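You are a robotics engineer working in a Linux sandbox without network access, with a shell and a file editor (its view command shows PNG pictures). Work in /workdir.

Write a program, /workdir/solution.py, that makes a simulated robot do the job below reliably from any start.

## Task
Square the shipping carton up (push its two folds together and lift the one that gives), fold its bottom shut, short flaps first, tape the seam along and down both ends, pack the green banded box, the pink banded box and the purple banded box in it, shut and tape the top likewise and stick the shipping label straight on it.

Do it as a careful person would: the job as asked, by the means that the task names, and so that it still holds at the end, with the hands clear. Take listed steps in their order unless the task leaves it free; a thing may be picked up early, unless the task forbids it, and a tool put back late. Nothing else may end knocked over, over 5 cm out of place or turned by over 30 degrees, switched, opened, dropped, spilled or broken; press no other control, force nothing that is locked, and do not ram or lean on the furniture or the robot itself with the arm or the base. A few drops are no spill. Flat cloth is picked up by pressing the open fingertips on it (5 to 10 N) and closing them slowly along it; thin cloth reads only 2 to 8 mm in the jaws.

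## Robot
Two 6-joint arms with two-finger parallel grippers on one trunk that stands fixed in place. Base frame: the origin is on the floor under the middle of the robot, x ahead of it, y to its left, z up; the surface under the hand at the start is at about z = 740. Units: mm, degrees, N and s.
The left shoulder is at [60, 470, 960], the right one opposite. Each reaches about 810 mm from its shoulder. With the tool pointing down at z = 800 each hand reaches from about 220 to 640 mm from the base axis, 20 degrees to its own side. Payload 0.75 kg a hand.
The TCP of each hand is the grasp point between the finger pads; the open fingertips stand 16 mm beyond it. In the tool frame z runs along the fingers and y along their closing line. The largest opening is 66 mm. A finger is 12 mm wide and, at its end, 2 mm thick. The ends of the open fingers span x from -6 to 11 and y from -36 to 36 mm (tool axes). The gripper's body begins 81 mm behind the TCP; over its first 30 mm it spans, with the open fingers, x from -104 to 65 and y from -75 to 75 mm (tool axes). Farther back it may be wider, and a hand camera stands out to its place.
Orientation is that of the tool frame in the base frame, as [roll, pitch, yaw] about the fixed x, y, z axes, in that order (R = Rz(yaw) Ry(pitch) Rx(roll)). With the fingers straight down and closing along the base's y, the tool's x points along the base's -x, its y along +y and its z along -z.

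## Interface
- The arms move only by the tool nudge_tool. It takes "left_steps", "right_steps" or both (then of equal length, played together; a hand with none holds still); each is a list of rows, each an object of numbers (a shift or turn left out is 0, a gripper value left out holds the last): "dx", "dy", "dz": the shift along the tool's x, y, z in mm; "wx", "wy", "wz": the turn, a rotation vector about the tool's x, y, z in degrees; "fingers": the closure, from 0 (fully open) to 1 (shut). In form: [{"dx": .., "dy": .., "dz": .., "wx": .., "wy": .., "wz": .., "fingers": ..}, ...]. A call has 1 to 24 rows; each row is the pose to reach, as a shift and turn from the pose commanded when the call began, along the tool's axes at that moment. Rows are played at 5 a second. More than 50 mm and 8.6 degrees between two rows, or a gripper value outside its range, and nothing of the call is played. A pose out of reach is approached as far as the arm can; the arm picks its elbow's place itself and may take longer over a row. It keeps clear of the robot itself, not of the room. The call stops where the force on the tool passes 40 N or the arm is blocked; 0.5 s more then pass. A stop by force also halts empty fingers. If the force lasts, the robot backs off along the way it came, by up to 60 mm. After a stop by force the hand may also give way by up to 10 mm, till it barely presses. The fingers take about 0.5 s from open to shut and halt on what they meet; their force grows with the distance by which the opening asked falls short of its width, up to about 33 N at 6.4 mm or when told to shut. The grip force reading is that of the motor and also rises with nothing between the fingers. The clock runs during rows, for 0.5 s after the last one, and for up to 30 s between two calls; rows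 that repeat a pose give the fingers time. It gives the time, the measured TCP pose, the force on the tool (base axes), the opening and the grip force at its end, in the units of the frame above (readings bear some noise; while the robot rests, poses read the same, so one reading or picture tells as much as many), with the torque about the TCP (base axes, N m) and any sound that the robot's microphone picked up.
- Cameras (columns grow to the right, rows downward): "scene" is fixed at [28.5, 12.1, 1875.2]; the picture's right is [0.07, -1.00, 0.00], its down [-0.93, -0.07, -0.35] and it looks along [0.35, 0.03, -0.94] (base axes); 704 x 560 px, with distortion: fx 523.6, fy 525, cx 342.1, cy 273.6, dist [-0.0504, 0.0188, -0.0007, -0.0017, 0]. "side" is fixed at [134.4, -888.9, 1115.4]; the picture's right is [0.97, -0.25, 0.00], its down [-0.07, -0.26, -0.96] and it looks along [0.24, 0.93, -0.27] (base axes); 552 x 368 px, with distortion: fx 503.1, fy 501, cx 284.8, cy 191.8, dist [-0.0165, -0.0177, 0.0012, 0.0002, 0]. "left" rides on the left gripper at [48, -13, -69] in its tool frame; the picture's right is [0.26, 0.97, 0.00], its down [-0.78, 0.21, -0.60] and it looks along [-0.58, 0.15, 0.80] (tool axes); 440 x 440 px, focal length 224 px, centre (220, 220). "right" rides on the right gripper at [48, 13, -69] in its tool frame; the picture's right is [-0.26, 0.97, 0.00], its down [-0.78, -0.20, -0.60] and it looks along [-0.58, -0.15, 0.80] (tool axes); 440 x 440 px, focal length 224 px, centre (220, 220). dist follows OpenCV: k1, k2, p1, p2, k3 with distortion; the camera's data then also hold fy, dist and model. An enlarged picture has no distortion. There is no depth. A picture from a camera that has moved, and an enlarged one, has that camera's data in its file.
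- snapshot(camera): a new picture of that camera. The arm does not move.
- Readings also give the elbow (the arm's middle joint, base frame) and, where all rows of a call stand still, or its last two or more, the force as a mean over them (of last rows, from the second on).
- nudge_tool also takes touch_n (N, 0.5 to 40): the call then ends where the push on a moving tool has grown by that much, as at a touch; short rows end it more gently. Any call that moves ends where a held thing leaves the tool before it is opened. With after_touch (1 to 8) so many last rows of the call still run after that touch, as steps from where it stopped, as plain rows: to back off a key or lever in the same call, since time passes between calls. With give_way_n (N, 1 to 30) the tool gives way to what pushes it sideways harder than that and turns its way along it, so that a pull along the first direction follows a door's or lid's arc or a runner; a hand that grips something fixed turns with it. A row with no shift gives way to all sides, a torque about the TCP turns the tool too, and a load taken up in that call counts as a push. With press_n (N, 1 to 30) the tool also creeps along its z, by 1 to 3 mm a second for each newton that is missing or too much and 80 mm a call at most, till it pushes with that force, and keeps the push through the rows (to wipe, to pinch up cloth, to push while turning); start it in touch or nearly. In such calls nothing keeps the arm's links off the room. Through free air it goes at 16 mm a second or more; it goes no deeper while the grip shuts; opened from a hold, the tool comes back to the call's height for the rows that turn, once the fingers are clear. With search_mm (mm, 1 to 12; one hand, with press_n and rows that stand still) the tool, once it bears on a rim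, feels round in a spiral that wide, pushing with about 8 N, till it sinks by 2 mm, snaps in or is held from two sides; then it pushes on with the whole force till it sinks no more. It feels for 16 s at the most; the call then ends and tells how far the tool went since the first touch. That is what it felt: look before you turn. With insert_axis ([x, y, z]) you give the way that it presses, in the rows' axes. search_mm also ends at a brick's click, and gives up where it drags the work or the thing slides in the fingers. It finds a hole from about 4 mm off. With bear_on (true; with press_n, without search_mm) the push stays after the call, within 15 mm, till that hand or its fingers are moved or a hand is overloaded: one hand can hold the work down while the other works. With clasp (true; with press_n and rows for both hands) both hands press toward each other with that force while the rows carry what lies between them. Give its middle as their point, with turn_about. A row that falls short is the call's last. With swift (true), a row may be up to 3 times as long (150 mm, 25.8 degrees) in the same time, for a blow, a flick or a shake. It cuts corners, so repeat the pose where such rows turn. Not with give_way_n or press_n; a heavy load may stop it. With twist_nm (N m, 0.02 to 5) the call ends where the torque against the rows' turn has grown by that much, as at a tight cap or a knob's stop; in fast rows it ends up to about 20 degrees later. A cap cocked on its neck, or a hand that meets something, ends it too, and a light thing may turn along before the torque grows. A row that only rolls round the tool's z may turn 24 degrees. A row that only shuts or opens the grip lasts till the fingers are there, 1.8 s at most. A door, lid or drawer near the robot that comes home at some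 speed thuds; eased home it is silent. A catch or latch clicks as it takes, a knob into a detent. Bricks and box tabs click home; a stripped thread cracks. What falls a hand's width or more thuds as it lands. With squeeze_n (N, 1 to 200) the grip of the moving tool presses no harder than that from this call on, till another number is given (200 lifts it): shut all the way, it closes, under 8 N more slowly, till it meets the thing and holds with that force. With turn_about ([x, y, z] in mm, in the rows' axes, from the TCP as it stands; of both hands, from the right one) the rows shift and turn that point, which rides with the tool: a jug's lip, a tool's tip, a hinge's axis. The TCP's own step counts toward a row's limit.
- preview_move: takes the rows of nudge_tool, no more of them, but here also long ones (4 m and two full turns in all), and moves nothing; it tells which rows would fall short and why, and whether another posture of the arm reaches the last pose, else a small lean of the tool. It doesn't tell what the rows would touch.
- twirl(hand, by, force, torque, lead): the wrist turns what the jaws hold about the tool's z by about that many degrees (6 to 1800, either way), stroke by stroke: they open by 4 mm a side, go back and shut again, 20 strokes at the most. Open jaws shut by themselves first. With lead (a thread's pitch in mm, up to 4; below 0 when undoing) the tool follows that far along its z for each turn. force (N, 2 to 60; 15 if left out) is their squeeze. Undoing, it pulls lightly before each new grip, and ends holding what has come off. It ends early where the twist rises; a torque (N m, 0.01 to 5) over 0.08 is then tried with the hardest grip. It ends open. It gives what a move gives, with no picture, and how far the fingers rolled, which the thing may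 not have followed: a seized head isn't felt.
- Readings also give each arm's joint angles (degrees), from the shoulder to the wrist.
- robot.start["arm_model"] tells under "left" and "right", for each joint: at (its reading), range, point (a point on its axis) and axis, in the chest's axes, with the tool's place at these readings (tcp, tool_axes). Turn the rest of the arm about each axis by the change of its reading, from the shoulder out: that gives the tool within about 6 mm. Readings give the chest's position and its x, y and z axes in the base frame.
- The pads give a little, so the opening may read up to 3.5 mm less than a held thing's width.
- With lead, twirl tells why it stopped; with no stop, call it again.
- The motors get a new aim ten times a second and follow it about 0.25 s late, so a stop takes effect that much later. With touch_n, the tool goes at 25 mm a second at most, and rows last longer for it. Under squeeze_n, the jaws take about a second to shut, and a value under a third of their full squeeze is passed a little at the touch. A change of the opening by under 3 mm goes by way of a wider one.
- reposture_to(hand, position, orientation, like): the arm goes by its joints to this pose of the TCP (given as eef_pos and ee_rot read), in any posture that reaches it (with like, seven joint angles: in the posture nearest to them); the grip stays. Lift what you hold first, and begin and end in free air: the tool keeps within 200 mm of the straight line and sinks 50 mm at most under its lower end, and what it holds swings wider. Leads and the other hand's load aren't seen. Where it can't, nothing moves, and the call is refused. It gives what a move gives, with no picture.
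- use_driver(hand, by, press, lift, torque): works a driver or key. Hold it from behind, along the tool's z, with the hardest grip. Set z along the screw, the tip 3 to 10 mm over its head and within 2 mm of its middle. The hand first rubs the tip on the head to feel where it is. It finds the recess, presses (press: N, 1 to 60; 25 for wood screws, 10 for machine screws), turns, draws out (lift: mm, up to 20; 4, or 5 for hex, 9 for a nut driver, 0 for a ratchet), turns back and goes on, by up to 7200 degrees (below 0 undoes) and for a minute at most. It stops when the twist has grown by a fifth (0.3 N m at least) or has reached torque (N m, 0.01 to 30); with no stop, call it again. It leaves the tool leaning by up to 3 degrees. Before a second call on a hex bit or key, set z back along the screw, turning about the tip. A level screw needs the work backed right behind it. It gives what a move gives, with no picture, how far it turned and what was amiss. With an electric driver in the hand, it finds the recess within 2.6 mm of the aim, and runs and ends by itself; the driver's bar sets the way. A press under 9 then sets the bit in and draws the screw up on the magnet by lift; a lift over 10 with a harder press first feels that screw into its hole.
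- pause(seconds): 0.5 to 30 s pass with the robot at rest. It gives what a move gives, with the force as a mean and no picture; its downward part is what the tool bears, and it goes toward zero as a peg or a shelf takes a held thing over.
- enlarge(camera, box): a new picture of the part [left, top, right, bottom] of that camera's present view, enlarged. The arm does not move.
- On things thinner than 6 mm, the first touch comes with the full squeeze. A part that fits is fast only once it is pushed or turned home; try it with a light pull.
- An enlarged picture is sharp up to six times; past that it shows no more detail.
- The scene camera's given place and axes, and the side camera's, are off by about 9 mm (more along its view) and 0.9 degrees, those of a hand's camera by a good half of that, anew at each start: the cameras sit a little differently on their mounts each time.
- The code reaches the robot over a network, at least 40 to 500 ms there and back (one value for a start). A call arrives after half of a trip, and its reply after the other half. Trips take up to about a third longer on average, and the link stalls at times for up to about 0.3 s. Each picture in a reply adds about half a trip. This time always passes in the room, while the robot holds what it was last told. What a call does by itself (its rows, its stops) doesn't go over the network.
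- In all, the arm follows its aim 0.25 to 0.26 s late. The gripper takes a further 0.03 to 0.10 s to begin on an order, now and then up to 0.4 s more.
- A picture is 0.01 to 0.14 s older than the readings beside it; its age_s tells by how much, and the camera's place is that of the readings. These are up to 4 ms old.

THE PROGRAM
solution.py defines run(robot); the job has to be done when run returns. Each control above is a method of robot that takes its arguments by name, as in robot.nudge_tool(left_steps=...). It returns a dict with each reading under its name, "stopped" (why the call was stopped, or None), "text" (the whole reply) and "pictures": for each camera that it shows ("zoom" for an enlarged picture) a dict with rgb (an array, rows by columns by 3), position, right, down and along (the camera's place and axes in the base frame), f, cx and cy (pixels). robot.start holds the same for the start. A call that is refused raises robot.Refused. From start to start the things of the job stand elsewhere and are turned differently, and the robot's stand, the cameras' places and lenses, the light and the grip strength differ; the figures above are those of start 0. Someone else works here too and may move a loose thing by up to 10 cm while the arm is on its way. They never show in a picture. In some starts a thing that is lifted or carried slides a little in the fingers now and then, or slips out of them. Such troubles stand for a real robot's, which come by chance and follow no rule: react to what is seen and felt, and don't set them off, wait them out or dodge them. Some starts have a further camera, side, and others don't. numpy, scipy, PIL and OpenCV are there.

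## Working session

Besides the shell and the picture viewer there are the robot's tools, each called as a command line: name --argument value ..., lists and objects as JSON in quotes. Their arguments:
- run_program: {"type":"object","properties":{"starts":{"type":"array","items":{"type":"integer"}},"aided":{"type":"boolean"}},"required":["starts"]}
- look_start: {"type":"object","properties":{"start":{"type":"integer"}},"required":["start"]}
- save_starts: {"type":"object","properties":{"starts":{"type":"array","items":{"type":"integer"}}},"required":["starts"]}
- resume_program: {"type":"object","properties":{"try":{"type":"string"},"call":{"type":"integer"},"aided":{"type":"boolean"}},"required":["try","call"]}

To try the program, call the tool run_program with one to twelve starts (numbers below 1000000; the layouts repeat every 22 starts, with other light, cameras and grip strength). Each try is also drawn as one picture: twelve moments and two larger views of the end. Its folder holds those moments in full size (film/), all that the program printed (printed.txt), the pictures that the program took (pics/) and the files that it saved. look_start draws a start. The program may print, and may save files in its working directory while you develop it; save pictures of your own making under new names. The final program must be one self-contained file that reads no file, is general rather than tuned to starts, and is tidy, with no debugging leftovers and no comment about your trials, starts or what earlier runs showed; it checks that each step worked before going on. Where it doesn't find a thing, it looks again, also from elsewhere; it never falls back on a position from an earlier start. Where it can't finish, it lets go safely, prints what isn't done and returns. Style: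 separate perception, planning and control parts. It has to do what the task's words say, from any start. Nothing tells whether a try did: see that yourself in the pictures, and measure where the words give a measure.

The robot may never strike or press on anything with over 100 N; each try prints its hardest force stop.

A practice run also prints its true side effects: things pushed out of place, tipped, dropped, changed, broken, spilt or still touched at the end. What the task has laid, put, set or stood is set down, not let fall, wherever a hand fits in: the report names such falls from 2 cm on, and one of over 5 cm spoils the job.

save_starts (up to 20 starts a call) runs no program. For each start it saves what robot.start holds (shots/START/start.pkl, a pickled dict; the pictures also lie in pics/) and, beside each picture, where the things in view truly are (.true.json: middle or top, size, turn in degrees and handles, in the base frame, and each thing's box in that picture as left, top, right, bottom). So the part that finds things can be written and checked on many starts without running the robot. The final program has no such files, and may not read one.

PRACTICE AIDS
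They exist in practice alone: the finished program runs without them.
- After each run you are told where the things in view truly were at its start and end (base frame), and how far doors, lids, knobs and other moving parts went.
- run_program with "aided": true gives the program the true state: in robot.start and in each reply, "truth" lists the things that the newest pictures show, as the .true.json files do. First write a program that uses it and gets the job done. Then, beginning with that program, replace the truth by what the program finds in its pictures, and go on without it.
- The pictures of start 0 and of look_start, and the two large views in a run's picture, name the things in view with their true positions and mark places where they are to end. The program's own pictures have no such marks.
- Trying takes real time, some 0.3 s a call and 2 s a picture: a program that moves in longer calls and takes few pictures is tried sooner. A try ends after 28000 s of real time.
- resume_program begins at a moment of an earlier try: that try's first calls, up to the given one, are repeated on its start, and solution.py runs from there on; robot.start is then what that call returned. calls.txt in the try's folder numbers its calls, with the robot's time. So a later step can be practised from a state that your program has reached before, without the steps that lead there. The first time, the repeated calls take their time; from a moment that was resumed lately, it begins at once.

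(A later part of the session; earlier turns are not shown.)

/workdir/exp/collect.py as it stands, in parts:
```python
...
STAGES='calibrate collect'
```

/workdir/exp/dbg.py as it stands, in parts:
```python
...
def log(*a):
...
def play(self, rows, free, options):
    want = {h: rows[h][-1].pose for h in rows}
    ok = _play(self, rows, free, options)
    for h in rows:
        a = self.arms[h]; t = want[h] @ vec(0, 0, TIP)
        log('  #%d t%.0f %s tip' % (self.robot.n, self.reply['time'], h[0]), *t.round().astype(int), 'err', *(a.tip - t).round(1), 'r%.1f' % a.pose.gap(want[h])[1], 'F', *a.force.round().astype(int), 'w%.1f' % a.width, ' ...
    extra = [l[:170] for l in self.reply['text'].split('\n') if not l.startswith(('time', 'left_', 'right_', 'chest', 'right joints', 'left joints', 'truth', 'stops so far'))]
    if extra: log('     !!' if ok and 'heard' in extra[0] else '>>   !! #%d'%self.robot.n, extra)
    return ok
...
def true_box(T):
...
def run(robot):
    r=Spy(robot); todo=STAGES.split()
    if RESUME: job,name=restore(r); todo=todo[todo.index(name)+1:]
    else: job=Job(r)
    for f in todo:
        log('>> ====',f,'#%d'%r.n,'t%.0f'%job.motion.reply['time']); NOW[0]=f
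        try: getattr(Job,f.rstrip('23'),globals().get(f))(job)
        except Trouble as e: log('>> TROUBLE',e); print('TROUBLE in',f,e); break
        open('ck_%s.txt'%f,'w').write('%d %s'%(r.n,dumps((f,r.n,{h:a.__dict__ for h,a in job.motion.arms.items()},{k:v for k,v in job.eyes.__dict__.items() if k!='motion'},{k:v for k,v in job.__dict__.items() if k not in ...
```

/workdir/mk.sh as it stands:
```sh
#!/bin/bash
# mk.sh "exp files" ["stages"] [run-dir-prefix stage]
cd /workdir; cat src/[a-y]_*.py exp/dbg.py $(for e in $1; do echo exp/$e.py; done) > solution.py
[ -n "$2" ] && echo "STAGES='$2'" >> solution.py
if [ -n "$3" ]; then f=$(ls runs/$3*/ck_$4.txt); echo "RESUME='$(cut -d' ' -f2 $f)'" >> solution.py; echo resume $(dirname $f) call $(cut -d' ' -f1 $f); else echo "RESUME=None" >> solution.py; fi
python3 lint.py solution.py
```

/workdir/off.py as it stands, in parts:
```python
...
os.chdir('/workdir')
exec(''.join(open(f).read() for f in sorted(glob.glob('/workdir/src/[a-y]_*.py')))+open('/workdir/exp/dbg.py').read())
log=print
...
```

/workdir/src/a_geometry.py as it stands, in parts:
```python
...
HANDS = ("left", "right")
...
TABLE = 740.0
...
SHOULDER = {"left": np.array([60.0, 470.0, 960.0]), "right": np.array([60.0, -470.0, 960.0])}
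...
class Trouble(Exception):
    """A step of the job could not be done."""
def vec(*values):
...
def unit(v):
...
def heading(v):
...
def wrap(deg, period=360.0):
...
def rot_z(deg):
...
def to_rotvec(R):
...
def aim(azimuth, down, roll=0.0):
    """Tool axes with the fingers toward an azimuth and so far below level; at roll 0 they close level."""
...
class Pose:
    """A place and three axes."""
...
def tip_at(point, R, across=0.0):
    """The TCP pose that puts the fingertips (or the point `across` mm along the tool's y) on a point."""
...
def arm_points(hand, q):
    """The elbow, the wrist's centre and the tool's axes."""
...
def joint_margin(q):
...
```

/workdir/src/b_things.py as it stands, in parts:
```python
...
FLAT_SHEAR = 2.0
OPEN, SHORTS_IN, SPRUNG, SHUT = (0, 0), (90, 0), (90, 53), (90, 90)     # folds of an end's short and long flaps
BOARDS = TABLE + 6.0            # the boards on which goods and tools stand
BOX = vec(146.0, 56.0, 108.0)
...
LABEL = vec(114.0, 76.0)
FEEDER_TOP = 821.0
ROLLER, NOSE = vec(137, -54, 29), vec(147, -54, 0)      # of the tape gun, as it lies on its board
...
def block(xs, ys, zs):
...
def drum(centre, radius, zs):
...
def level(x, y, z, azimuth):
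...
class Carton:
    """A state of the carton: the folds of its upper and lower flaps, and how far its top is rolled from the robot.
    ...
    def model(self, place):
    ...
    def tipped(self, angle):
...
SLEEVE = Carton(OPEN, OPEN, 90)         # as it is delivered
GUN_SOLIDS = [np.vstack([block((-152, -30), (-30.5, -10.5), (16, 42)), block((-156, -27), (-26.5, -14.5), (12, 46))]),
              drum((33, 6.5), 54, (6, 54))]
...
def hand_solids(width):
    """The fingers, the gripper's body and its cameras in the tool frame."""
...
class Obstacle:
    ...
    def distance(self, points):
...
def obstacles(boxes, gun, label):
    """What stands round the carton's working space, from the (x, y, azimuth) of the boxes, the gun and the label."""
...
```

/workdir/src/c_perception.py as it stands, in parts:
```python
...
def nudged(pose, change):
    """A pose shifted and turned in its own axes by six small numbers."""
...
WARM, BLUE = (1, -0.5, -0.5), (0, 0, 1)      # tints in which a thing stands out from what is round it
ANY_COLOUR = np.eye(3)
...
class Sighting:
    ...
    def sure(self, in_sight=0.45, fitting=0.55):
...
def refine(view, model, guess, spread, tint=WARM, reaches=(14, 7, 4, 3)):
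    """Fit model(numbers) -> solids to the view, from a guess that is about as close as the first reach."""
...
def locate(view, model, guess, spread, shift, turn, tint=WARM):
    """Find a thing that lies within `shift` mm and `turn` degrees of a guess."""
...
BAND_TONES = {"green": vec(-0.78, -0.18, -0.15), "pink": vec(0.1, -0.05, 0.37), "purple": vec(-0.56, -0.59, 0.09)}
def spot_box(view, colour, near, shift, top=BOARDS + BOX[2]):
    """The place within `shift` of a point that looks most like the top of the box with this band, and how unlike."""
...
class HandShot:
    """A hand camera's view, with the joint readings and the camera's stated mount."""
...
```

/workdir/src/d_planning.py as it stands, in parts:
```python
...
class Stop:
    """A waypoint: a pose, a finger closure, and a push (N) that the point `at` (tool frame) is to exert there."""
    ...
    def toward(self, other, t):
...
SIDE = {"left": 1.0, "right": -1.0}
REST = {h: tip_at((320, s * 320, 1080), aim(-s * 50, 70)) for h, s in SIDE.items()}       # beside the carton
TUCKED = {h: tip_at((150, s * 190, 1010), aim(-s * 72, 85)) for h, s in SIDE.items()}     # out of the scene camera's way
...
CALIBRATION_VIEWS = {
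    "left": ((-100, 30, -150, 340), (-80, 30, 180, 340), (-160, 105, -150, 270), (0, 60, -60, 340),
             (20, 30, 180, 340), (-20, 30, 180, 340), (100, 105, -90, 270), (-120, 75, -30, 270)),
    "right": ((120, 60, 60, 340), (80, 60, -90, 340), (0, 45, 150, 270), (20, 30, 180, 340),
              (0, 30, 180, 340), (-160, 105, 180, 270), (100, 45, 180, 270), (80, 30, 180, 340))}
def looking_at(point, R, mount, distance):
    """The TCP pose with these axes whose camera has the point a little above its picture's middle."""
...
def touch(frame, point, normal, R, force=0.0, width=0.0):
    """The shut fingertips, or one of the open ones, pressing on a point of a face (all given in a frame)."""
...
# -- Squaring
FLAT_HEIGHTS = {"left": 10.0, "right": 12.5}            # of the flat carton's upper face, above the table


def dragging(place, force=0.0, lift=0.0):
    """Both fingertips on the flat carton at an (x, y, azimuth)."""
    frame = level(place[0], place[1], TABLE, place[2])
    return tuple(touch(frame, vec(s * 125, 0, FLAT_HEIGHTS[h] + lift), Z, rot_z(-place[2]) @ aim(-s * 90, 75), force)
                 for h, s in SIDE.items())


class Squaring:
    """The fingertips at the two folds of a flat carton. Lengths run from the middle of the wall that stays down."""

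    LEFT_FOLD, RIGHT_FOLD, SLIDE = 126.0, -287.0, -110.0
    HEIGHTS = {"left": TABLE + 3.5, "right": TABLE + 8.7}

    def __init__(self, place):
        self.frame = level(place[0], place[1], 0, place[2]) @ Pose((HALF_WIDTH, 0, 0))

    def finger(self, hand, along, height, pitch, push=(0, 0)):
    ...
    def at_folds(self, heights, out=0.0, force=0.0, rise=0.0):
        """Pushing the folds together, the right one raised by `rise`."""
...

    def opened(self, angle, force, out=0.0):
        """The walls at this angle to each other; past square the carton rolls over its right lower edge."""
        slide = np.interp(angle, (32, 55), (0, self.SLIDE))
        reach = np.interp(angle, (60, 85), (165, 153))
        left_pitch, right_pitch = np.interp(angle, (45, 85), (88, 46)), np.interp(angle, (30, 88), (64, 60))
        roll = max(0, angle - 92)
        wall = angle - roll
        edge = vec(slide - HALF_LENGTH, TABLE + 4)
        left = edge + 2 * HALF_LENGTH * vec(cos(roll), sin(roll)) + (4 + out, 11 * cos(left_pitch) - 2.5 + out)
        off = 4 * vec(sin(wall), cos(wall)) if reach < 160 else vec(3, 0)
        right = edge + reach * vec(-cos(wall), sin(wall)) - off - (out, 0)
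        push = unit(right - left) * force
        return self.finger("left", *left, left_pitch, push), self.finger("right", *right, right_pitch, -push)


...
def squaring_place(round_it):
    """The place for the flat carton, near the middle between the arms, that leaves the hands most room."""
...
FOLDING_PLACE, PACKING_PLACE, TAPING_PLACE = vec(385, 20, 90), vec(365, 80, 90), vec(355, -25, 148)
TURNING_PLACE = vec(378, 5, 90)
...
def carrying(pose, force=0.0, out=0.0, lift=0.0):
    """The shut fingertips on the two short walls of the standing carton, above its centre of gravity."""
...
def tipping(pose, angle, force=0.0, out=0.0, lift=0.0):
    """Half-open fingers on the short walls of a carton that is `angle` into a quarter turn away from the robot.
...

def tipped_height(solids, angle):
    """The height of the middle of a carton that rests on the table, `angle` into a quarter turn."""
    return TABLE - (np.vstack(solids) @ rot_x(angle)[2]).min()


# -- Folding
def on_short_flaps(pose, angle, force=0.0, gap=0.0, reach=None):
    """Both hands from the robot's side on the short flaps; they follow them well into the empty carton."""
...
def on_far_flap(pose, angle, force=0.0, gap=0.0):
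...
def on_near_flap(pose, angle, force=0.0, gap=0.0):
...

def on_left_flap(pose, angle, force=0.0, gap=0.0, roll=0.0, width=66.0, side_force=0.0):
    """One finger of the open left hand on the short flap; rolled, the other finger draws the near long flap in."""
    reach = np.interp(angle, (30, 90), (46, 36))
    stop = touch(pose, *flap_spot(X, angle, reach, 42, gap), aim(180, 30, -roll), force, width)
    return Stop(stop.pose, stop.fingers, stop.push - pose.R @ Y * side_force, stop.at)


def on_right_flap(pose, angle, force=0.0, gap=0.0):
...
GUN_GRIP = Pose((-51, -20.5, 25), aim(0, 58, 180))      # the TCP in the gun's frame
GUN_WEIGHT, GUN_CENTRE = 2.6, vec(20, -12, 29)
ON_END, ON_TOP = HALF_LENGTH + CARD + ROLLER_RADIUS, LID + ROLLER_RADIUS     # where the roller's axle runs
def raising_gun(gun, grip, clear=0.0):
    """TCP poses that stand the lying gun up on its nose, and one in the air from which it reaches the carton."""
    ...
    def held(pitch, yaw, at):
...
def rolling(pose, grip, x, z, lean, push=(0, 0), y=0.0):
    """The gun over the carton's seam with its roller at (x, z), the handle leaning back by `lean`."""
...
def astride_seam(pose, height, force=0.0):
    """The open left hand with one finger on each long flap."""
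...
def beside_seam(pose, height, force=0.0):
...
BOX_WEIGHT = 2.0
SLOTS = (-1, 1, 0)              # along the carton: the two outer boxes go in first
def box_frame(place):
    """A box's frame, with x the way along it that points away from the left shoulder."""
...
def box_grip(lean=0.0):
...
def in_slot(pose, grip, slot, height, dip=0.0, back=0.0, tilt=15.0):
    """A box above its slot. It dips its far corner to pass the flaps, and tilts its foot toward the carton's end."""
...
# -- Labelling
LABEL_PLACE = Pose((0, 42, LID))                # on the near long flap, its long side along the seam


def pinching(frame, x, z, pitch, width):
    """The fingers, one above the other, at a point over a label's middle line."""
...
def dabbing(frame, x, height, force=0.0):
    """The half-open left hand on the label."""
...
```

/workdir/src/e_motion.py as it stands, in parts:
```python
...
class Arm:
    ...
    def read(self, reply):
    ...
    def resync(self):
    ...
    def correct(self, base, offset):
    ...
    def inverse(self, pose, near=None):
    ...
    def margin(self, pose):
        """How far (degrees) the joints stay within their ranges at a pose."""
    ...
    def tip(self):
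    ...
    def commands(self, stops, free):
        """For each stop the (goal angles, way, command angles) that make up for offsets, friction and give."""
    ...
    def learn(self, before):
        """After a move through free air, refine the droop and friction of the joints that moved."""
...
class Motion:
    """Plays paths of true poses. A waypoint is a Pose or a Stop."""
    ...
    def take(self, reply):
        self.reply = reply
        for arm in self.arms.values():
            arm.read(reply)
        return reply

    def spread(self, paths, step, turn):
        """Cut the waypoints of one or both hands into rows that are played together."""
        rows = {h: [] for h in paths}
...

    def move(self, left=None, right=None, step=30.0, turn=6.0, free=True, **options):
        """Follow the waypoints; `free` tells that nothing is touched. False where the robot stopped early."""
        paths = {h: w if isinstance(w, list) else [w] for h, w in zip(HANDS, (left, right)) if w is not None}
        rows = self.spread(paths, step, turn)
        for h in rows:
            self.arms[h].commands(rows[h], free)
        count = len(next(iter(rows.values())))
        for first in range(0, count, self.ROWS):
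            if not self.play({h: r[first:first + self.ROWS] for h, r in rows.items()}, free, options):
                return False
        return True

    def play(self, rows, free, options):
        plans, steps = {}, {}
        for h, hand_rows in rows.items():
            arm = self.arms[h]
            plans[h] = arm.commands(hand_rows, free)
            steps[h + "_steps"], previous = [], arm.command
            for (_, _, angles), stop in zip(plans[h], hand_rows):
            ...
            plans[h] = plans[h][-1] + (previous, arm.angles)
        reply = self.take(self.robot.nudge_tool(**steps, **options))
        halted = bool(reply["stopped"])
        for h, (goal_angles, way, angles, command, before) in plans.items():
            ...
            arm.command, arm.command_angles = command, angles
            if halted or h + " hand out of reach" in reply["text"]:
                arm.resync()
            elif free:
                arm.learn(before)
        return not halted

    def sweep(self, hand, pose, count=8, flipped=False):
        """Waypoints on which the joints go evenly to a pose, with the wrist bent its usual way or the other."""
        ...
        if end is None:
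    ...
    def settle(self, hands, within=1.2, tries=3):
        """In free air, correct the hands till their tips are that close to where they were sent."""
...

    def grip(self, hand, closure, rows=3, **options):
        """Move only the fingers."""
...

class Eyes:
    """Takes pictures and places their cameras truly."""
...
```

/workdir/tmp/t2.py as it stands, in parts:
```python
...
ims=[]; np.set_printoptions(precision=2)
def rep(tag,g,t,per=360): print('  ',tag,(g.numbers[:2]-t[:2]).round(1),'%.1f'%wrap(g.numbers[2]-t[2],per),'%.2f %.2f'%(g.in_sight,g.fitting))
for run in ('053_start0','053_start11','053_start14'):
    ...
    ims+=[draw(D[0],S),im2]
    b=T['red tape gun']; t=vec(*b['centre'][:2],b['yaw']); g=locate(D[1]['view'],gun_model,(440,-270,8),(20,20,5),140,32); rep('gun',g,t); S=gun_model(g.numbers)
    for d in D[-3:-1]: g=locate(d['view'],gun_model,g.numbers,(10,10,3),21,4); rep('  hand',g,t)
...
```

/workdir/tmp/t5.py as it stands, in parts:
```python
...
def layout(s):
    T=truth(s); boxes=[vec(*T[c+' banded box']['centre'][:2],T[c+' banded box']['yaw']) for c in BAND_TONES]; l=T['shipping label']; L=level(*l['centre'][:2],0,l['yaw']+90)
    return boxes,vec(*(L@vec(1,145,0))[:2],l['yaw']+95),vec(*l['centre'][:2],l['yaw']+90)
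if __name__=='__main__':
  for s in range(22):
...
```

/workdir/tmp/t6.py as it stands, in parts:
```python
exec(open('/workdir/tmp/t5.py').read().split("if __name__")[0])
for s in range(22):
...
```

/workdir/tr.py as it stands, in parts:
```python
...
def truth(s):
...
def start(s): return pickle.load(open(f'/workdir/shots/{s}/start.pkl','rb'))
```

```bash
cd /workdir && python3 - <<'EOF'
p='src/d_planning.py'; s=open(p).read()
a=s.index('def dragging('); b=s.index('class Squaring')
s=s[:a]+'''def on_flat(place, force=0.0, lift=0.0):
    """Both fingertips on the flat carton at an (x, y, azimuth)."""
    frame = level(place[0], place[1], TABLE, place[2])
    return tuple(touch(frame, vec(s * 125, 0, FLAT_HEIGHTS[h] + lift), Z, rot_z(-place[2]) @ aim(-s * 90, 75), force)
                 for h, s in SIDE.items())


def dragging(start, end, force):
    """Pairs of waypoints that turn the flat carton where it lies and then slide it, against the table's friction."""
    turned = vec(start[0], start[1], end[2])
    places = np.vstack([np.linspace(start[:3], turned, 5), np.linspace(turned, end[:3], 3)[1:]])
    pairs = [on_flat(place, force) for place in places]
    for before, after in zip(pairs, pairs[1:]):
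        for a, b in zip(before, after):
            way = b.pose.p - a.pose.p
            b.push += TABLE_FRICTION * force * way / (np.linalg.norm(way) + 1)
    return pairs[1:]


'''+s[b:]
s=s.replace("of the flat carton's upper face, above the table\n","of the flat carton's upper face, above the table\nTABLE_FRICTION = 0.4\n")
a=s.index('def tipped_height('); b=s.index('# -- Folding')
s=s[:a]+'''def quarter_turn(carton, start, end, force):
    """Pairs of waypoints that turn the carton just clear of the table while it goes from one place to another."""
    pairs = []
    for t in np.linspace(0, 1, 7):
        place = np.r_[start[:3] + (end - start[:3]) * t, start[3]]
        pairs.append(tipping(Carton(carton.upper, carton.lower, carton.roll + 90 * t).pose(place), 90 * t, force, lift=14))
    return pairs


'''+s[b:]
open(p,'w').write(s)

p='src/e_motion.py'; s=open(p).read()
a=s.index('    def move(self'); b=s.index('    def play(')
s=s[:a]+'''    def move(self, left=None, right=None, step=30.0, turn=6.0, free=True):
        """Follow the waypoints; `free` tells that nothing is touched."""
        paths = {h: w if isinstance(w, list) else [w] for h, w in zip(HANDS, (left, right)) if w is not None}
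        rows = self.spread(paths, step, turn)
        for h in rows:
            self.arms[h].commands(rows[h], free)
        count = len(next(iter(rows.values())))
        for first in range(0, count, self.ROWS):
            if not self.play({h: r[first:first + self.ROWS] for h, r in rows.items()}, free):
                raise Trouble("the robot stopped (%s)" % self.reply["stopped"])

    def together(self, pairs, **options):
        """Move both hands along (left, right) pairs of waypoints."""
        self.move([pair[0] for pair in pairs], [pair[1] for pair in pairs], **options)

'''+s[b:]
s=s.replace("def play(self, rows, free, options):","def play(self, rows, free):").replace("self.robot.nudge_tool(**steps, **options))\n        halted","self.robot.nudge_tool(**steps))\n        halted")
s=s.replace('''            if halted or h + " hand out of reach" in reply["text"]:
                arm.resync()
            elif free:
                arm.learn(before)
        return not halted
''','''            if h + " hand out of reach" in reply["text"]:
                arm.resync()
            elif free and not halted:
                arm.learn(before)
        return not halted
''')
s=s.replace('''            arm.read(reply)
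        return reply
''','''            arm.read(reply)
            if reply["stopped"]:
                arm.resync()
        return reply
''').replace('''            arm = self.arms[h]
            arm.aim, arm.goal_angles, arm.way =''','''            arm = self.arms[h]
            arm.aim, arm.goal_angles, arm.way =''')
a=s.index('        reply = self.take(self.robot.nudge_tool(**steps))'); b=s.index('    def sweep(')
s=s[:a]+'''        reply = self.take(self.robot.nudge_tool(**steps))
        if reply["stopped"]:
            return False
        for h, (goal_angles, way, angles, command, before) in plans.items():
            arm = self.arms[h]
            arm.aim, arm.goal_angles, arm.way = rows[h][-1], goal_angles, way
            arm.command, arm.command_angles = command, angles
            if h + " hand out of reach" in reply["text"]:
                arm.resync()
            elif free:
                arm.learn(before)
        return True

'''+s[b:]
a=s.index('    def grip('); b=s.index('class Eyes')
s=s[:a]+'''    def bear(self, **stops):
        """Press on the surfaces at these stops; tells for each hand the shift from where its surface was expected."""
        shifts = {h: np.zeros(3) for h in stops}
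        for _ in range(6):
            self.move(**{h: stop.shifted(shifts[h]) for h, stop in stops.items()}, step=6, free=False)
            sinking = []
            for h, stop in stops.items():
                way = unit(stop.push)
                sinking.append(way @ (self.arms[h].pose @ stop.at - self.arms[h].goal @ stop.at))
                shifts[h] += way * sinking[-1]
            if np.abs(sinking).max() < 0.7:
                break
        return shifts

    def grip(self, hand, fingers):
        """Move only the fingers; tells the opening."""
        self.take(self.robot.nudge_tool(**{hand + "_steps": [{"fingers": float(fingers)}] * 3}))
        return self.arms[hand].width

    def wait(self, seconds):
        self.take(self.robot.pause(seconds=seconds))

    def travel(self, fingers=None, **targets):
        """Take one or both hands through free air to these poses or stops, by their joints."""
        stops = {h: w if isinstance(w, Stop) else Stop(w, fingers) for h, w in targets.items()}
        self.move(**{h: [Stop(pose, stop.fingers) for pose in self.sweep(h, stop.pose)] for h, stop in stops.items()},
                  step=45, turn=8)


'''+s[b:]
open(p,'w').write(s)
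EOF
sed -i 's/def play(self, rows, free, options):/def play(self, rows, free):/; s/_play(self, rows, free, options)/_play(self, rows, free)/' exp/dbg.py
cat > src/f_job.py <<'EOF'


# ---------------------------------------------------------------------------
# Control: the steps of the job
# ---------------------------------------------------------------------------
def named(pair):
    return dict(zip(HANDS, pair))


def shifted(pair, left, right):
    return pair[0].shifted(left), pair[1].shifted(right)


def apart(a, b):
    """How far two places (x, y, azimuth) differ, as the shift of a point 150 mm from their middle."""
    return np.linalg.norm(a[:2] - b[:2]) + 150 * abs(np.radians(wrap(a[2] - b[2], 180)))


class Job:
    def __init__(self, robot):
        self.motion = Motion(robot)
        self.eyes = Eyes(self.motion)
        self.left, self.right = self.motion.left, self.motion.right
        self.carton, self.place = SLEEVE, None
        self.boxes, self.gun, self.label = {}, None, None
        self.gun_grip = None

    # -- Looking
    def calibrate(self):
        motion, eyes = self.motion, self.eyes
        motion.travel(0, **REST)
        scene = eyes.scene((400, 40, TABLE), 380)
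        seen = locate(scene, flat_carton, (410, 40, 90), (30, 30, 5), 150, 48)
        scene = eyes.scene((*seen.numbers[:2], TABLE), 280)
        middle, shots = vec(*seen.numbers[:2], TABLE + 30), []
        for hand in HANDS:
            for *angles, distance in CALIBRATION_VIEWS[hand]:
                pose = looking_at(middle, aim(*angles), eyes.mounts[hand], distance)
                if motion.arms[hand].margin(pose) > 5:
                    motion.travel(**{hand: pose})
                    shots.append(HandShot(hand, eyes.hand(hand), motion.arms[hand].angles, eyes.mounts[hand]))
            motion.travel(**{hand: REST[hand]})
        flat, eyes.scene_error, errors, fitting = calibrate(scene, shots, seen.numbers)
        self.place = np.r_[flat, FLAT_SHEAR]
        for hand, (base, offset, mount) in errors.items():
            motion.arms[hand].correct(base, offset)
            eyes.mounts[hand] = nudged(eyes.mounts[hand], mount)
        log('>> cal', flat, '%.2f'%fitting, *[(h[0],e[0]@SHOULDER[h]-SHOULDER[h],e[1]) for h,e in errors.items()])

    def survey(self):
        self.motion.travel(0, **TUCKED)
        view = self.eyes.scene((490, 440, 800), 300)
        for colour in BAND_TONES:
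            guess, _ = spot_box(view, colour, (490, 440), 220)
            self.boxes[colour] = refine(view, box_model, guess, (10, 10, 5), ANY_COLOUR, (6, 4, 3)).numbers
        view = self.eyes.scene((420, -320, 780), 260)
        self.gun = locate(view, gun_model, (440, -270, 8), (20, 20, 5), 140, 32).numbers
        self.label = locate(view, label_model, (440, -410, 0), (20, 20, 5), 140, 32, BLUE).numbers
        self.motion.travel(**REST)

    def find_carton(self):
        """Measure the carton's place, which should be about as it was left; gives its frame."""
        for shift, turn in ((21, 8), (126, 32)):
            view = self.eyes.scene(self.carton.pose(self.place).p, 260 + shift)
            seen = locate(view, self.carton.model, self.place, (20, 20, 8, 8), shift, turn)
            log('>>     seen', seen.numbers, '%.2f %.2f' % (seen.in_sight, seen.fitting))
            if seen.sure(0.3):
                self.place = seen.numbers
                return self.carton.pose(self.place)
        raise Trouble("the carton is not to be seen as it should be")

    def close_on(self, approach):
        """Take both hands along approach(frame of the carton), a list of pairs; gives the frame."""
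        pose = self.find_carton()
        for _ in range(3):
            before = self.place
            self.motion.travel(**named(approach(pose)[0]))
            pose = self.find_carton()
            if apart(before, self.place) < 15:
                break
        self.motion.together(approach(pose)[1:])
        self.motion.settle(HANDS, 2)
        return pose

    def rest(self):
        self.motion.travel(**REST)

    # -- Squaring
    def lay_out(self):
        """Slide the flat carton to where both hands can get at its folds."""
        motion = self.motion
        target = squaring_place(obstacles(self.boxes.values(), self.gun, self.label))
        log('>> target', target)
        for _ in range(3):
            self.find_carton()
            if apart(self.place, target) < 12:
                return
            self.close_on(lambda _: [on_flat(self.place, lift=130), on_flat(self.place, lift=12)])
            met = motion.bear(**named(on_flat(self.place, 7))).values()
            log('>> met', *met)
            motion.together([shifted(pair, *met) for pair in dragging(self.place, target, 6)], step=10, free=False)
            motion.together([shifted(on_flat(target, 6), *met), on_flat(target, lift=8)], step=4, free=False)
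            motion.together([on_flat(target, lift=130)])
            self.place = np.r_[target, FLAT_SHEAR]

    def open_sleeve(self):
        """Push the folds together and raise the right one till the walls part."""
        motion, heights, bias = self.motion, Squaring.HEIGHTS, 0.0
        for _ in range(5):
            self.close_on(lambda _: [Squaring(self.place).at_folds({h: TABLE + z for h in HANDS}, 11) for z in (140, 25)])
            plan = Squaring(self.place)
            met = motion.bear(**named(plan.beside_folds(8)))
            log('>> table', *met.values())
            wanted = {h: heights[h] + met[h][2] + bias * (h == "right") for h in HANDS}
            outcome = self.raise_fold(plan, wanted)
            if outcome == "open":
                return plan
            bias += -1.2 if outcome == "slipped" else 1.2
            motion.together([plan.at_folds(wanted, 0, 1, 12 * (outcome == "slipped"))], step=6, free=False)
            motion.together([plan.at_folds({h: TABLE + 25 for h in HANDS}, 11)], step=6, free=False)
        raise Trouble("the carton does not open")

    def raise_fold(self, plan, wanted):
        motion, heights = self.motion, dict(wanted)
        for _ in range(3):
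            motion.together([plan.at_folds(heights, 9), plan.at_folds(heights, 0, 3)], step=4, free=False)
            errors = {h: motion.arms[h].tip[2] - wanted[h] for h in HANDS}
            log('>> height', wanted, errors)
            if abs(errors["right"]) < 0.6 and abs(errors["left"]) < 1.5:
                break
            heights = {h: heights[h] - errors[h] for h in HANDS}
        for rise, force in ((0, 7), (20, 9), (45, 11), (70, 12), (70, 15), (90, 18)):
            motion.together([plan.at_folds(heights, 0, force, rise)], step=6, turn=3, free=False)
            span = np.linalg.norm(self.left.tip - self.right.tip)
            log('>> rise', rise, force, 'span %.1f' % span)
            if span < 400 - rise / 3:
                return "slipped"
            if span < 408 and rise >= 45:
                return "open"
        return "stiff"

    def square(self):
        """Open the sleeve and bend it past square for as long as it takes to stay so."""
        motion, plan = self.motion, self.open_sleeve()
        motion.together([plan.opened(*step) for step in ((35, 7), (50, 5), (60, 4), (70, 3), (80, 3), (90, 3))],
                        step=10, turn=4, free=False)
        self.place = np.r_[(plan.frame @ vec(plan.SLIDE, 0, 0))[:2], self.place[2], 88]
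        for seconds in (15, 8, 8):
            motion.together([plan.opened(angle, 3) for angle in range(90, 141, 10)], step=10, turn=4, free=False)
            motion.wait(seconds)
            motion.together([plan.opened(angle, 2) for angle in (130, 120, 110, 100)]
                            + [plan.opened(92, 0), plan.opened(92, 0, 20)], step=10, turn=4, free=False)
            self.find_carton()
            if self.place[3] > 84:
                motion.together([shifted(plan.opened(92, 0, 30), Z * 170, Z * 40)])
                return
        raise Trouble("the carton does not stay square")

    # -- Moving the carton between the hands
    def tip_over(self, target, force):
        """Give the carton a quarter turn, its near side up, and set it down at an (x, y, azimuth)."""
        motion = self.motion
        pose = self.close_on(lambda pose: [tipping(pose, 0, out=40, lift=70), tipping(pose, 0, out=22)])
        motion.together([tipping(pose, 0), tipping(pose, 0, force)], step=5, free=False)
        motion.together(quarter_turn(self.carton, self.place, target, force), step=10, turn=5, free=False)
        shear = self.place[3] if self.carton.roll == 0 else 180 - self.place[3]
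        self.carton, self.place = self.carton.tipped(90), np.r_[target, shear]
        pose = self.carton.pose(self.place)
        motion.together([tipping(pose, 90, force, lift=-3), tipping(pose, 90, lift=-3)], step=4, free=False)
        motion.together([tipping(pose, 90, out=25)], step=8, free=False)
        motion.together([tipping(pose, 90, out=55, lift=70)])
        self.rest()

    def carry(self, target, force, lift):
        motion = self.motion
        pose = self.close_on(lambda pose: [carrying(pose, out=45, lift=90), carrying(pose, out=22)])
        self.place = np.r_[target, self.place[3]]
        end = self.carton.pose(self.place)
        motion.together([carrying(pose), carrying(pose, force)], step=5, free=False)
        motion.together([carrying(pose.toward(end, t), force, lift=lift) for t in np.linspace(0, 1, 5)]
                        + [carrying(end, force, lift=-3), carrying(end, lift=-3)], step=10, turn=4, free=False)
        motion.together([carrying(end, out=25)], step=8, free=False)
        motion.together([carrying(end, out=45, lift=90)])
        self.rest()

    # -- Folding
    def fold_bottom_shorts(self):
        """Bend the short flaps of the empty carton so far in that they stay level."""
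        motion = self.motion
        pose = self.close_on(lambda pose: [on_short_flaps(pose, 0, gap=gap) for gap in (75, 32)])
        motion.together([on_short_flaps(pose, angle, np.interp(angle, (0, 90), (2, 4)))
                         for angle in np.linspace(0, 151, 11)], step=8, free=False)
        motion.wait(24)
        motion.together([on_short_flaps(pose, angle, 1, reach=34) for angle in (120, 100)]
                        + [on_short_flaps(pose, 70, reach=50), on_short_flaps(pose, 25, gap=30)], step=10, free=False)
        motion.together([on_short_flaps(pose, 10, gap=75)])
        self.carton = Carton(SHORTS_IN, self.carton.lower)
        self.rest()

    def fold_bottom_longs(self):
        def approach(pose):
            pair, along = on_long_flaps(pose, 0, gap=30), pose.R @ X
            return [shifted(pair, along * 150, along * -190), pair]
        pose = self.close_on(approach)
        self.motion.together([on_long_flaps(pose, angle, 4.5) for angle in range(0, 91, 15)], step=8, free=False)
        self.crease_longs(pose, 18)

    def crease_longs(self, pose, seconds):
        """Keep the long flaps down so long that they stay well folded, and let go."""
        motion, along = self.motion, pose.R @ X
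        motion.wait(seconds)
        clear = on_long_flaps(pose, 45, gap=30)
        motion.together([on_long_flaps(pose, 80, 1), on_long_flaps(pose, 60, 1), on_long_flaps(pose, 45), clear],
                        step=10, free=False)
        motion.together([shifted(clear, along * 150 + Z * 30, along * -170 + Z * 30)])
        self.carton = Carton(SPRUNG, self.carton.lower)
        self.rest()

    def fold_top(self):
        """Over the goods the short flaps cannot be overbent, so they are held down till a long flap lies on them."""
        motion = self.motion

        def on_shorts(pose, angle, force=0.0, gap=0.0):
            return on_left_flap(pose, angle, force, gap), on_right_flap(pose, angle, force, gap)
        pose = self.close_on(lambda pose: [shifted(on_shorts(pose, 0, gap=35), Z * 60 + pose.R @ X * 30, Z * 60),
                                           on_shorts(pose, 0, gap=35)])
        along = pose.R @ X
        motion.together([on_shorts(pose, angle, 3) for angle in range(0, 61, 15)]
                        + [on_shorts(pose, *step) for step in ((75, 4), (96, 8), (98, 13))], step=8, free=False)
        for roll, width, side_force in ((48, 66, 0), (62, 54, 5), (68, 44, 5), (70, 34, 4)):
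            motion.move(left=on_left_flap(pose, 98, 13, 0, roll, width, side_force), step=6, turn=5, free=False)
        near = on_near_flap(pose, 45, gap=25)
        motion.move(right=[on_right_flap(pose, 94, gap=3), on_right_flap(pose, 94, gap=30).shifted(along * -90),
                           pose @ tip_at((-160, 60, 140), aim(0, 62)), near.shifted(along * -70), near], step=20, free=False)
        motion.move(right=on_near_flap(pose, 58, 4), step=6, free=False)
        loose = on_left_flap(pose, 96, 0, 2, 70, 60)
        back = loose.shifted(loose.pose.R @ Z * -45)
        motion.move(left=[on_left_flap(pose, 98, 3, 0, 70, 50), loose, back, back.shifted(along * 60)], step=8, free=False)
        motion.move(right=[on_near_flap(pose, *step) for step in ((65, 4.5), (75, 4.5), (90, 4.5), (90, 12))],
                    step=8, free=False)
        far = on_far_flap(pose, 0, gap=25)
        motion.move(left=[far.shifted(along * 150), far])
        motion.settle(["left"], 2)
        motion.move(left=[on_far_flap(pose, angle, 4.5) for angle in range(0, 91, 15)], step=8, free=False)
        self.crease_longs(pose, 10)

    # -- Taping
    def home_in(self, hand, numbers, viewpoint, find):
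        """Measure a thing's place with a hand's camera, and follow it if it is not where it was seen before."""
        for _ in range(3):
            self.motion.travel(**{hand: viewpoint(numbers)})
            seen = find(self.eyes.hand(hand), numbers)
            log('>>     homed', numbers, seen.numbers, '%.2f %.2f' % (seen.in_sight, seen.fitting))
            if not seen.sure():
                break
            if apart(seen.numbers, numbers) < 20:
                return seen.numbers
            numbers = seen.numbers
        raise Trouble("a thing is not to be seen where it was")

    def take_gun(self):
        motion, arm = self.motion, self.right

        def frame(numbers):
            return level(numbers[0], numbers[1], BOARDS, numbers[2])
        gun = self.gun
        for height in (170, 80):
            gun = self.home_in("right", gun, lambda numbers: Stop((frame(numbers) @ GUN_GRIP).shifted(Z * height), 0.3),
                               lambda view, numbers: locate(view, gun_model, numbers, (20, 20, 5), 42, 12))
        self.gun, gun = gun, frame(gun)
        motion.move(right=(gun @ GUN_GRIP).shifted(Z * 50))
        motion.settle(["right"])
        motion.move(right=gun @ GUN_GRIP, step=10)
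        width = motion.grip("right", 1)
        log('>> gun width', width)
        if not 16 < width < 28:
            raise Trouble("the tape gun's handle was missed")
        self.gun_grip = gun.inverse() @ arm.pose
        log('>> grip', self.gun_grip.p, to_rotvec(GUN_GRIP.R.T @ self.gun_grip.R))
        self.eyes.hand("right")
        pivot, air = raising_gun(gun, self.gun_grip)
        arm.load, arm.load_at = 2.0, np.zeros(3)
        motion.move(right=pivot[1:], step=12, turn=4, free=False)
        arm.load, arm.load_at = GUN_WEIGHT, self.gun_grip.inverse() @ GUN_CENTRE
        motion.move(right=air, step=15, turn=5)
        self.eyes.hand("right")

    def tape(self):
        """Roll the tape up one end, along the seam and down the other end while the left hand holds the flaps down."""
        motion, pose = self.motion, self.find_carton()

        def roll(*stops, step=5):
            motion.move(right=[rolling(pose, self.gun_grip, *stop) for stop in stops], step=step, turn=4, free=False)
        motion.move(right=rolling(pose, self.gun_grip, -195, 80, -10, y=60), step=15, turn=5)
        motion.travel(left=astride_seam(pose, 95))
        motion.settle(["left"])
        motion.move(left=[astride_seam(pose, 32, 3), astride_seam(pose, 3, 8)], step=8, free=False)
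        top = motion.bear(left=astride_seam(pose, 0, 14))["left"]
        log('>> top', top)
        self.carton = Carton(SHUT, self.carton.lower)
        motion.move(right=[rolling(pose, self.gun_grip, *stop) for stop in ((-165, 30, -10), (-160, 8, -15))], step=15)
        motion.settle(["right"])
        roll((-ON_END, 8, -15, (5, 0)), step=4)
        roll((-ON_END, 56, -15, (5, 0)))
        roll((-ON_END, 62, -15, (1.2, 0)), (-134, 80, -12, (1.2, 0)), (-116, 82, -10), step=4)
        lid = ON_TOP + motion.bear(right=rolling(pose, self.gun_grip, -114, ON_TOP, -10, (0, -6)))["right"][2]
        log('>> lid', lid)
        roll((-50, lid, -5, (0, -6)))
        motion.move(left=[astride_seam(pose, 0), astride_seam(pose, 40), beside_seam(pose, 31)], free=False)
        motion.bear(left=beside_seam(pose, top[2], 13))
        roll((20, lid, 16, (0, -6)))
        roll((110, lid, 40, (0, -6)))
        roll((120, lid + 1, 45, (0, -1)), (138, lid - 1, 52), (143, 60, 56), (141, 44, 56))
        roll((ON_END, 42, 56, (-5, 0)), step=4)
        roll((ON_END, -12, 56, (-5, 0)))
        roll((160, 0, 50), (170, 120, 30), step=10)
        motion.move(right=rolling(pose, self.gun_grip, -60, 120, 0))
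        motion.move(left=[beside_seam(pose, top[2]), beside_seam(pose, 70)], free=False)
        motion.travel(left=REST["left"])
        motion.move(right=rolling(pose, self.gun_grip, -195, 120, -10, y=40), step=15, turn=5)

    def put_gun_back(self):
        motion, arm = self.motion, self.right
        pivot, air = raising_gun(level(self.gun[0], self.gun[1], BOARDS, self.gun[2]), self.gun_grip, 4)
        motion.move(right=air, step=15, turn=5)
        self.eyes.hand("right")
        motion.move(right=pivot[-1].shifted(Z * 8), step=15, turn=5)
        motion.settle(["right"], 3)
        arm.load, arm.load_at = 2.0, np.zeros(3)
        motion.move(right=pivot[::-1], step=12, turn=4, free=False)
        arm.load = 0.0
        motion.move(right=[pivot[0].shifted(Z * -2)] * 2, free=False)
        motion.grip("right", 0.2)
        back = pivot[0].shifted(pivot[0].R @ Z * -60)
        motion.move(right=back, step=12)
        motion.move(right=back.shifted(Z * 110))
        self.gun_grip = None
        self.rest()

    # -- Packing
    def pack_box(self, colour, slot):
        motion, arm, pose = self.motion, self.left, self.find_carton()
        lean = next((lean for lean in (0, 5, -5, 10, -10, 15, -15)
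                     if arm.margin((box_frame(self.boxes[colour]) @ box_grip(lean)).shifted(Z * 130)) > 12), 0)
        grip = box_grip(lean)
        box = box_frame(self.home_in(
            "left", self.boxes[colour], lambda numbers: Stop((box_frame(numbers) @ grip).shifted(Z * 70), 0),
            lambda view, numbers: locate(view, box_model, numbers, (10, 10, 3), 21, 4, ANY_COLOUR)))
        motion.move(left=(box @ grip).shifted(Z * 35))
        motion.settle(["left"])
        motion.move(left=box @ grip, step=8)
        motion.settle(["left"], 2, 1)
        width = motion.grip("left", 1)
        log('>> box width', width, 'lean', lean)
        if not 48 < width < 60:
            raise Trouble("the %s banded box was missed" % colour)
        arm.load, arm.load_at = BOX_WEIGHT, grip.inverse() @ (Z * BOX[2] / 2)
        motion.move(left=[(box @ grip).shifted(Z * 20), (box @ grip).shifted(Z * 130)], step=20, free=False)

        def at(*where, **how):
            return in_slot(pose, grip, slot, *where, **how)
        motion.move(left=[Pose((380, 340, 1078), at(0).R), at(222, 15, 12, 0)], turn=8)
        motion.settle(["left"], 2)
        self.eyes.hand("left")
        motion.move(left=[at(190, 15, 12, 0), at(185, 15, -8, 0), at(180, 0, -8, 0)], step=8, turn=4, free=False)
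        motion.move(left=[at(135, tilt=10), at(15)], step=15, free=False)
        motion.settle(["left"], 2, 1)
        arm.load = 0.0
        motion.move(left=[at(-3)] * 2, step=5, free=False)
        motion.grip("left", 0)
        back = at(0).shifted(at(0).R @ Z * -30)
        motion.move(left=[back, back.shifted(Z * 120)], step=12)
        motion.travel(left=REST["left"])

    def pack(self):
        for colour, slot in zip(BAND_TONES, SLOTS):
            self.pack_box(colour, slot)

    # -- Labelling
    def take_label(self):
        motion = self.motion

        def frame(numbers):
            return level(numbers[0], numbers[1], FEEDER_TOP, numbers[2])
        label = frame(self.home_in("right", self.label,
                                   lambda numbers: Stop(frame(numbers) @ tip_at((-20, 0, 90), aim(0, 70, 90)), 0.45),
                                   lambda view, numbers: locate(view, label_model, numbers, (20, 20, 5), 42, 12, BLUE)))
        pinch = pinching(label, PINCH, 0, 32, 36).pose
        before = pinch.shifted(label.R @ vec(-35, 0, 8))
        motion.move(right=motion.sweep("right", before.shifted(label.R @ vec(20, 0, 60)), 16, flipped=True), turn=8)
        motion.move(right=before)
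        motion.settle(["right"])
        motion.move(right=pinch, step=8)
        motion.settle(["right"])
        log('>> label width', motion.grip("right", 1))
        motion.move(right=[pinch.shifted(Z * 35), pinch.shifted(vec(-20, 0, 100))], step=6, free=False)
        self.eyes.hand("right")
        motion.move(right=motion.sweep("right", tip_at((450, -380, 990), aim(14, 65, 90)), 16), turn=8)

    def stick_label(self):
        """Lay the label's free end down first, dab it, let go and dab the rest."""
        motion, spot = self.motion, self.find_carton() @ LABEL_PLACE

        def dab(x):
            motion.move(left=dabbing(spot, x, 12), step=10, free=False)
            motion.bear(left=dabbing(spot, x, 0, 6))

        def lift(x):
            motion.move(left=[dabbing(spot, x, 0), dabbing(spot, x, 12)], step=8, free=False)
        motion.move(right=[tip_at((450, -250, 1000), aim(80, 55, 90)), pinching(spot, -22, 110, 32, 0)], turn=8)
        motion.move(right=pinching(spot, -20, 80, 32, 0))
        motion.settle(["right"])
        self.eyes.hand("right")
        motion.move(right=[pinching(spot, *stop, 0) for stop in ((-19, 58, 32), (-30, 42, 30), (-42, 22, 27), (-47, 8, 25))],
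                    step=5, free=False)
        motion.travel(left=dabbing(spot, 35, 50))
        dab(35)
        lift(35)
        dab(0)
        motion.move(right=[pinching(spot, -47, 12, 25, 8), pinching(spot, -47, 16, 25, 16)], step=3, free=False)
        motion.move(right=pinching(spot, -100, 16, 25, 16), step=4, free=False)
        motion.move(right=pinching(spot, -100, 30, 35, 16).shifted(vec(0, -90, 70)))
        lift(0)
        for x in (-25, -48):
            dab(x)
            lift(x)
        motion.move(left=dabbing(spot, -48, 70))
        self.rest()

    def stand(self): self.tip_over(FOLDING_PLACE, 6)
    def over(self): self.carry(TAPING_PLACE, *((9, 4) if self.carton.lower == SHUT else (6, 10)))
    def back(self): self.carry(TURNING_PLACE, 6, 10)
    def flip(self):
        self.tip_over(TURNING_PLACE, 8)
        self.tip_over(PACKING_PLACE, 8)
    def last(self): self.find_carton(); self.eyes.scene(self.carton.pose(self.place).p, 170)
EOF
python3 - <<'EOF'
p='/workdir/src/d_planning.py'; s=open(p).read()
s=s.replace('''    def opened(self, angle''','''    def beside_folds(self, force):
        """Pressing on the table just outside the folds."""
        return (self.finger("left", self.LEFT_FOLD + 11, TABLE + 1.2, 90, (0, -force)),
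                self.finger("right", self.RIGHT_FOLD - 11, TABLE + 3.3, 75, (0, -force)))

    def opened(self, angle''')
s=s.replace('''def on_left_flap(''','''def on_long_flaps(pose, angle, force=0.0, gap=0.0):
    return on_far_flap(pose, angle, force, gap), on_near_flap(pose, angle, force, gap)


def on_left_flap(''')
s=s.replace("its long side along the seam\n","its long side along the seam\nPINCH = 20 - LABEL[0] / 2                       # how far from the label's middle the fingertips reach\n")
open(p,'w').write(s)
p='/workdir/src/e_motion.py'; s=open(p).read()
s=s.replace('if reply["stopped"]:\n                arm.resync()','if reply.get("stopped"):\n                arm.resync()')
open(p,'w').write(s)
p='/workdir/exp/dbg.py'; s=open(p).read()
s=s.replace("todo=STAGES.split()","todo=(STAGES or ALL).split()")
s+="ALL='calibrate survey lay_out square stand fold_bottom_shorts fold_bottom_longs over take_gun tape put_gun_back back flip pack fold_top over2 take_gun2 tape2 put_gun_back2 take_label stick_label last'\nSTAGES=''\n"
open(p,'w').write(s)
EOF
./mk.sh ""
```

```text
(no output)
```

```bash
cd /workdir && cat > dry.py <<'EOF'
# offline reach / clearance check of the whole job for the 22 layouts:  python3 dry.py [layouts] 
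exec(open('/workdir/tmp/t5.py').read().split("if __name__")[0])
from scipy.spatial import cKDTree
log=lambda *a:None
def dense(solids,n=3):
    o=[]
    for s in solids:
        for t in np.linspace(0,.5,n): o.append((s[:,None]*t+s[None]*(1-t)).reshape(-1,3))
    return np.unique((np.vstack(o)/4).round(),axis=0)*4 if False else np.unique(np.vstack(o).round(),axis=0)
HS={}
def hand_pts(w):
    w=round(w/6)*6
    if w not in HS: HS[w]=dense(hand_solids(w),2)
    return HS[w]
def boxdist(P,c):
    o=c[0]; A=np.array([c[4]-o,c[2]-o,c[1]-o]); L=np.linalg.norm(A,axis=1); l=(P-o)@(A/L[:,None]).T; b=np.maximum(-l,l-L)
    return (np.linalg.norm(np.maximum(b,0),axis=1)+np.minimum(b.max(1),0)).min()
class Fake:
    Refused=Exception
    def __init__(s,st): s.start=st
def dry(s,stages):
    st=start(s); T=truth(s); T2={k.replace('shipping ','').replace('carton ',''):v for k,v in T.items()}; K,_=true_box(T2); b,g,l=layout(s)
    if 'red tape gun' in T: g=vec(*T['red tape gun']['centre'][:2],T['red tape gun']['yaw'])
    job=Job(Fake(st)); m=job.motion; job.place=vec(*K.p[:2],heading(K.R[:,0]),2); job.boxes=dict(zip(BAND_TONES,b)); job.gun,job.label=g,l
    there=dict(job.boxes); worst={}; held=[None]; n=[0]
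    def note(k,v,lim):
        k=(NOW[0],k)
        if v<lim and v<worst.get(k,(1e9,))[0]: worst[k]=(v,sys._getframe(2).f_back and line())
    def line():
        f=sys._getframe()
        while f and not (f.f_locals.get('self') is job and f.f_code.co_name not in('rest','close_on','home_in')): f=f.f_back
        return SRC[f.f_lineno-1].strip()[:60] if f else ''
    def play(rows,free):
        plans={h:m.arms[h].commands(r,free) for h,r in rows.items()}; n[0]+=1
        O=obstacles(there.values(),g,l)
        if held[0]=='gun' or NOW[0].startswith(('take_gun','put_gun')): O=O[:2*len(there)]+O[-2:]
        C=job.carton.model(job.place) if free else []
        for k in range(len(next(iter(rows.values())))):
            for h in rows:
                a=m.arms[h]; q=plans[h][k][0]; a.angles=q.copy(); a.goal_angles=q; a.aim=rows[h][k]; a.way=plans[h][k][1]
                if a.aim.fingers is not None: a.width=66*(1-a.aim.fingers)
                note(h[0]+' margin',joint_margin(q),5); note(h[0]+' q5',abs(q[4]),13); note(h[0]+' slack',606-np.linalg.norm(arm_points(h,q)[1]-SHOULDER[h]),25)
            P={h:m.arms[h].pose@hand_pts(m.arms[h].width) for h in HANDS}
            F={}
            for h in HANDS:
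                e,w,R=arm_points(h,m.arms[h].angles); F[h]=np.vstack([np.linspace(e,w,8),np.linspace(w,w+90*R[:,2],3)])
            note('hands',cKDTree(P['left']).query(P['right'])[0].min(),12)
            note('arms',min(cKDTree(np.vstack([P[h],F[h]])).query(F[o])[0].min() for h,o in(HANDS,HANDS[::-1])),75)
            for h in rows:
                Q=P[h]
                if held[0]=='gun' and h=='right' and job.gun_grip is not None:
                    G=m.right.pose@job.gun_grip.inverse(); Gp=G@np.vstack([dense(GUN_SOLIDS[:1],2),GUN_SOLIDS[1],drum(ROLLER,13,(4,54))]); Q=np.vstack([Q,Gp]) if free else Q
                    note('gun-left',cKDTree(P['left']).query(Gp)[0].min(),10)
                if held[0] in BAND_TONES and h=='left' and free: Q=np.vstack([Q,m.left.pose@held[1]@dense([block((-73,73),(-28,28),(0,108))],3)])
                for i,o in enumerate(O): note(h[0]+' obst%d'%(i-len(O)),min(o.distance(Q),o.distance(F[h])-35),5 if o.high[2]>746 else 0)
                if len(C): note(h[0]+' carton',min(min(boxdist(Q,c),boxdist(F[h],c)-35) for c in C),6)
                note(h[0]+' wall',620-Q[:,1].max(),10); note(h[0]+' table',Q[:,2].min()-TABLE,-1)
            if NOW[0]=='lay_out' and not free and m.left.tip[2]<755:
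                d=m.left.tip-m.right.tip; fp=level(*(m.left.tip+m.right.tip)[:2]/2,745,heading(d))@np.vstack([block(np.linspace(-204,204,25),(-149,149),(0,)),block((-204,204),np.linspace(-149,149,21),(0,))])
                for i,o in enumerate(O[:-1]): note('drag obst%d'%(i-len(O)),o.distance(fp*[1,1,0]),2)
        return True
    m.play=play; m.settle=lambda *a:None; m.wait=lambda s:None
    def grip(h,f):
        a=m.arms[h]; a.width=66*(1-f); held[0]=None
        if f==1 and 'gun' in NOW[0]: a.width=22; held[0]='gun'
        if f==1 and 'pack' in NOW[0]: a.width=54; held[:]=[cur[0],a.pose.inverse()@box_frame(job.boxes[cur[0]])]
        return a.width
    m.grip=grip; cur=[None]; pb=job.pack_box
    def pack_box(c,slot): cur[0]=c; del there[c]; pb(c,slot)
    job.pack_box=pack_box
    def find():
        if job.place[3]>80: job.place[3]=90
        return job.carton.pose(job.place)
    job.find_carton=find; job.eyes.hand=job.eyes.scene=lambda *a:None
    def home(h,num,vp,find): m.travel(**{h:vp(num)}); return num
    job.home_in=home; rf=job.raise_fold
    def raise_fold(plan,w): m.together([plan.at_folds(w,9),plan.at_folds(w,0),plan.at_folds(w,0,12,70)],step=10,free=False); return 'open'
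    job.raise_fold=raise_fold; NOW[0]='start'; m.travel(0,**REST); m.travel(0,**TUCKED); m.travel(0,**REST)
    for f in stages:
        NOW[0]=f
        try: getattr(job,f.rstrip('23'))()
        except Trouble as e: worst[(f,'TROUBLE '+str(e))]=(0,''); break
    return worst
SRC=''.join(open(f).read() for f in sorted(glob.glob('/workdir/src/[a-y]_*.py'))).split('\n')
def one(s): return dry(s,ALL.split()[2:])
if __name__=='__main__':
    import multiprocessing as mp
    L=[int(a) for a in sys.argv[1:]] or range(22); A={}
    for s,w in zip(L,mp.Pool(2).map(one,L)):
        for k,v in w.items(): A.setdefault(k,[]).append((round(v[0]),s,v[1]))
    order=['start']+ALL.split()
    for k in sorted(A,key=lambda k:(order.index(k[0]),k[1])): v=sorted(A[k]); print(*k,'n%d'%len(v),' '.join('%d@%d'%x[:2] for x in v[:4]),'|',v[0][2])
EOF
time python3 dry.py 14 0
```

```text
start r slack n2 6@14 20@0 | 
lay_out drag obst-2 n1 -4@0 | met = motion.bear(**named(on_flat(self.place, 7))).values()
stand TROUBLE the left arm cannot reach [360. 145. 899.] n1 0@14 | 
stand TROUBLE the left arm cannot reach [360. 169. 899.] n1 0@0 | 
real	0m8.150s
user	0m12.478s
sys	0m0.459s
```

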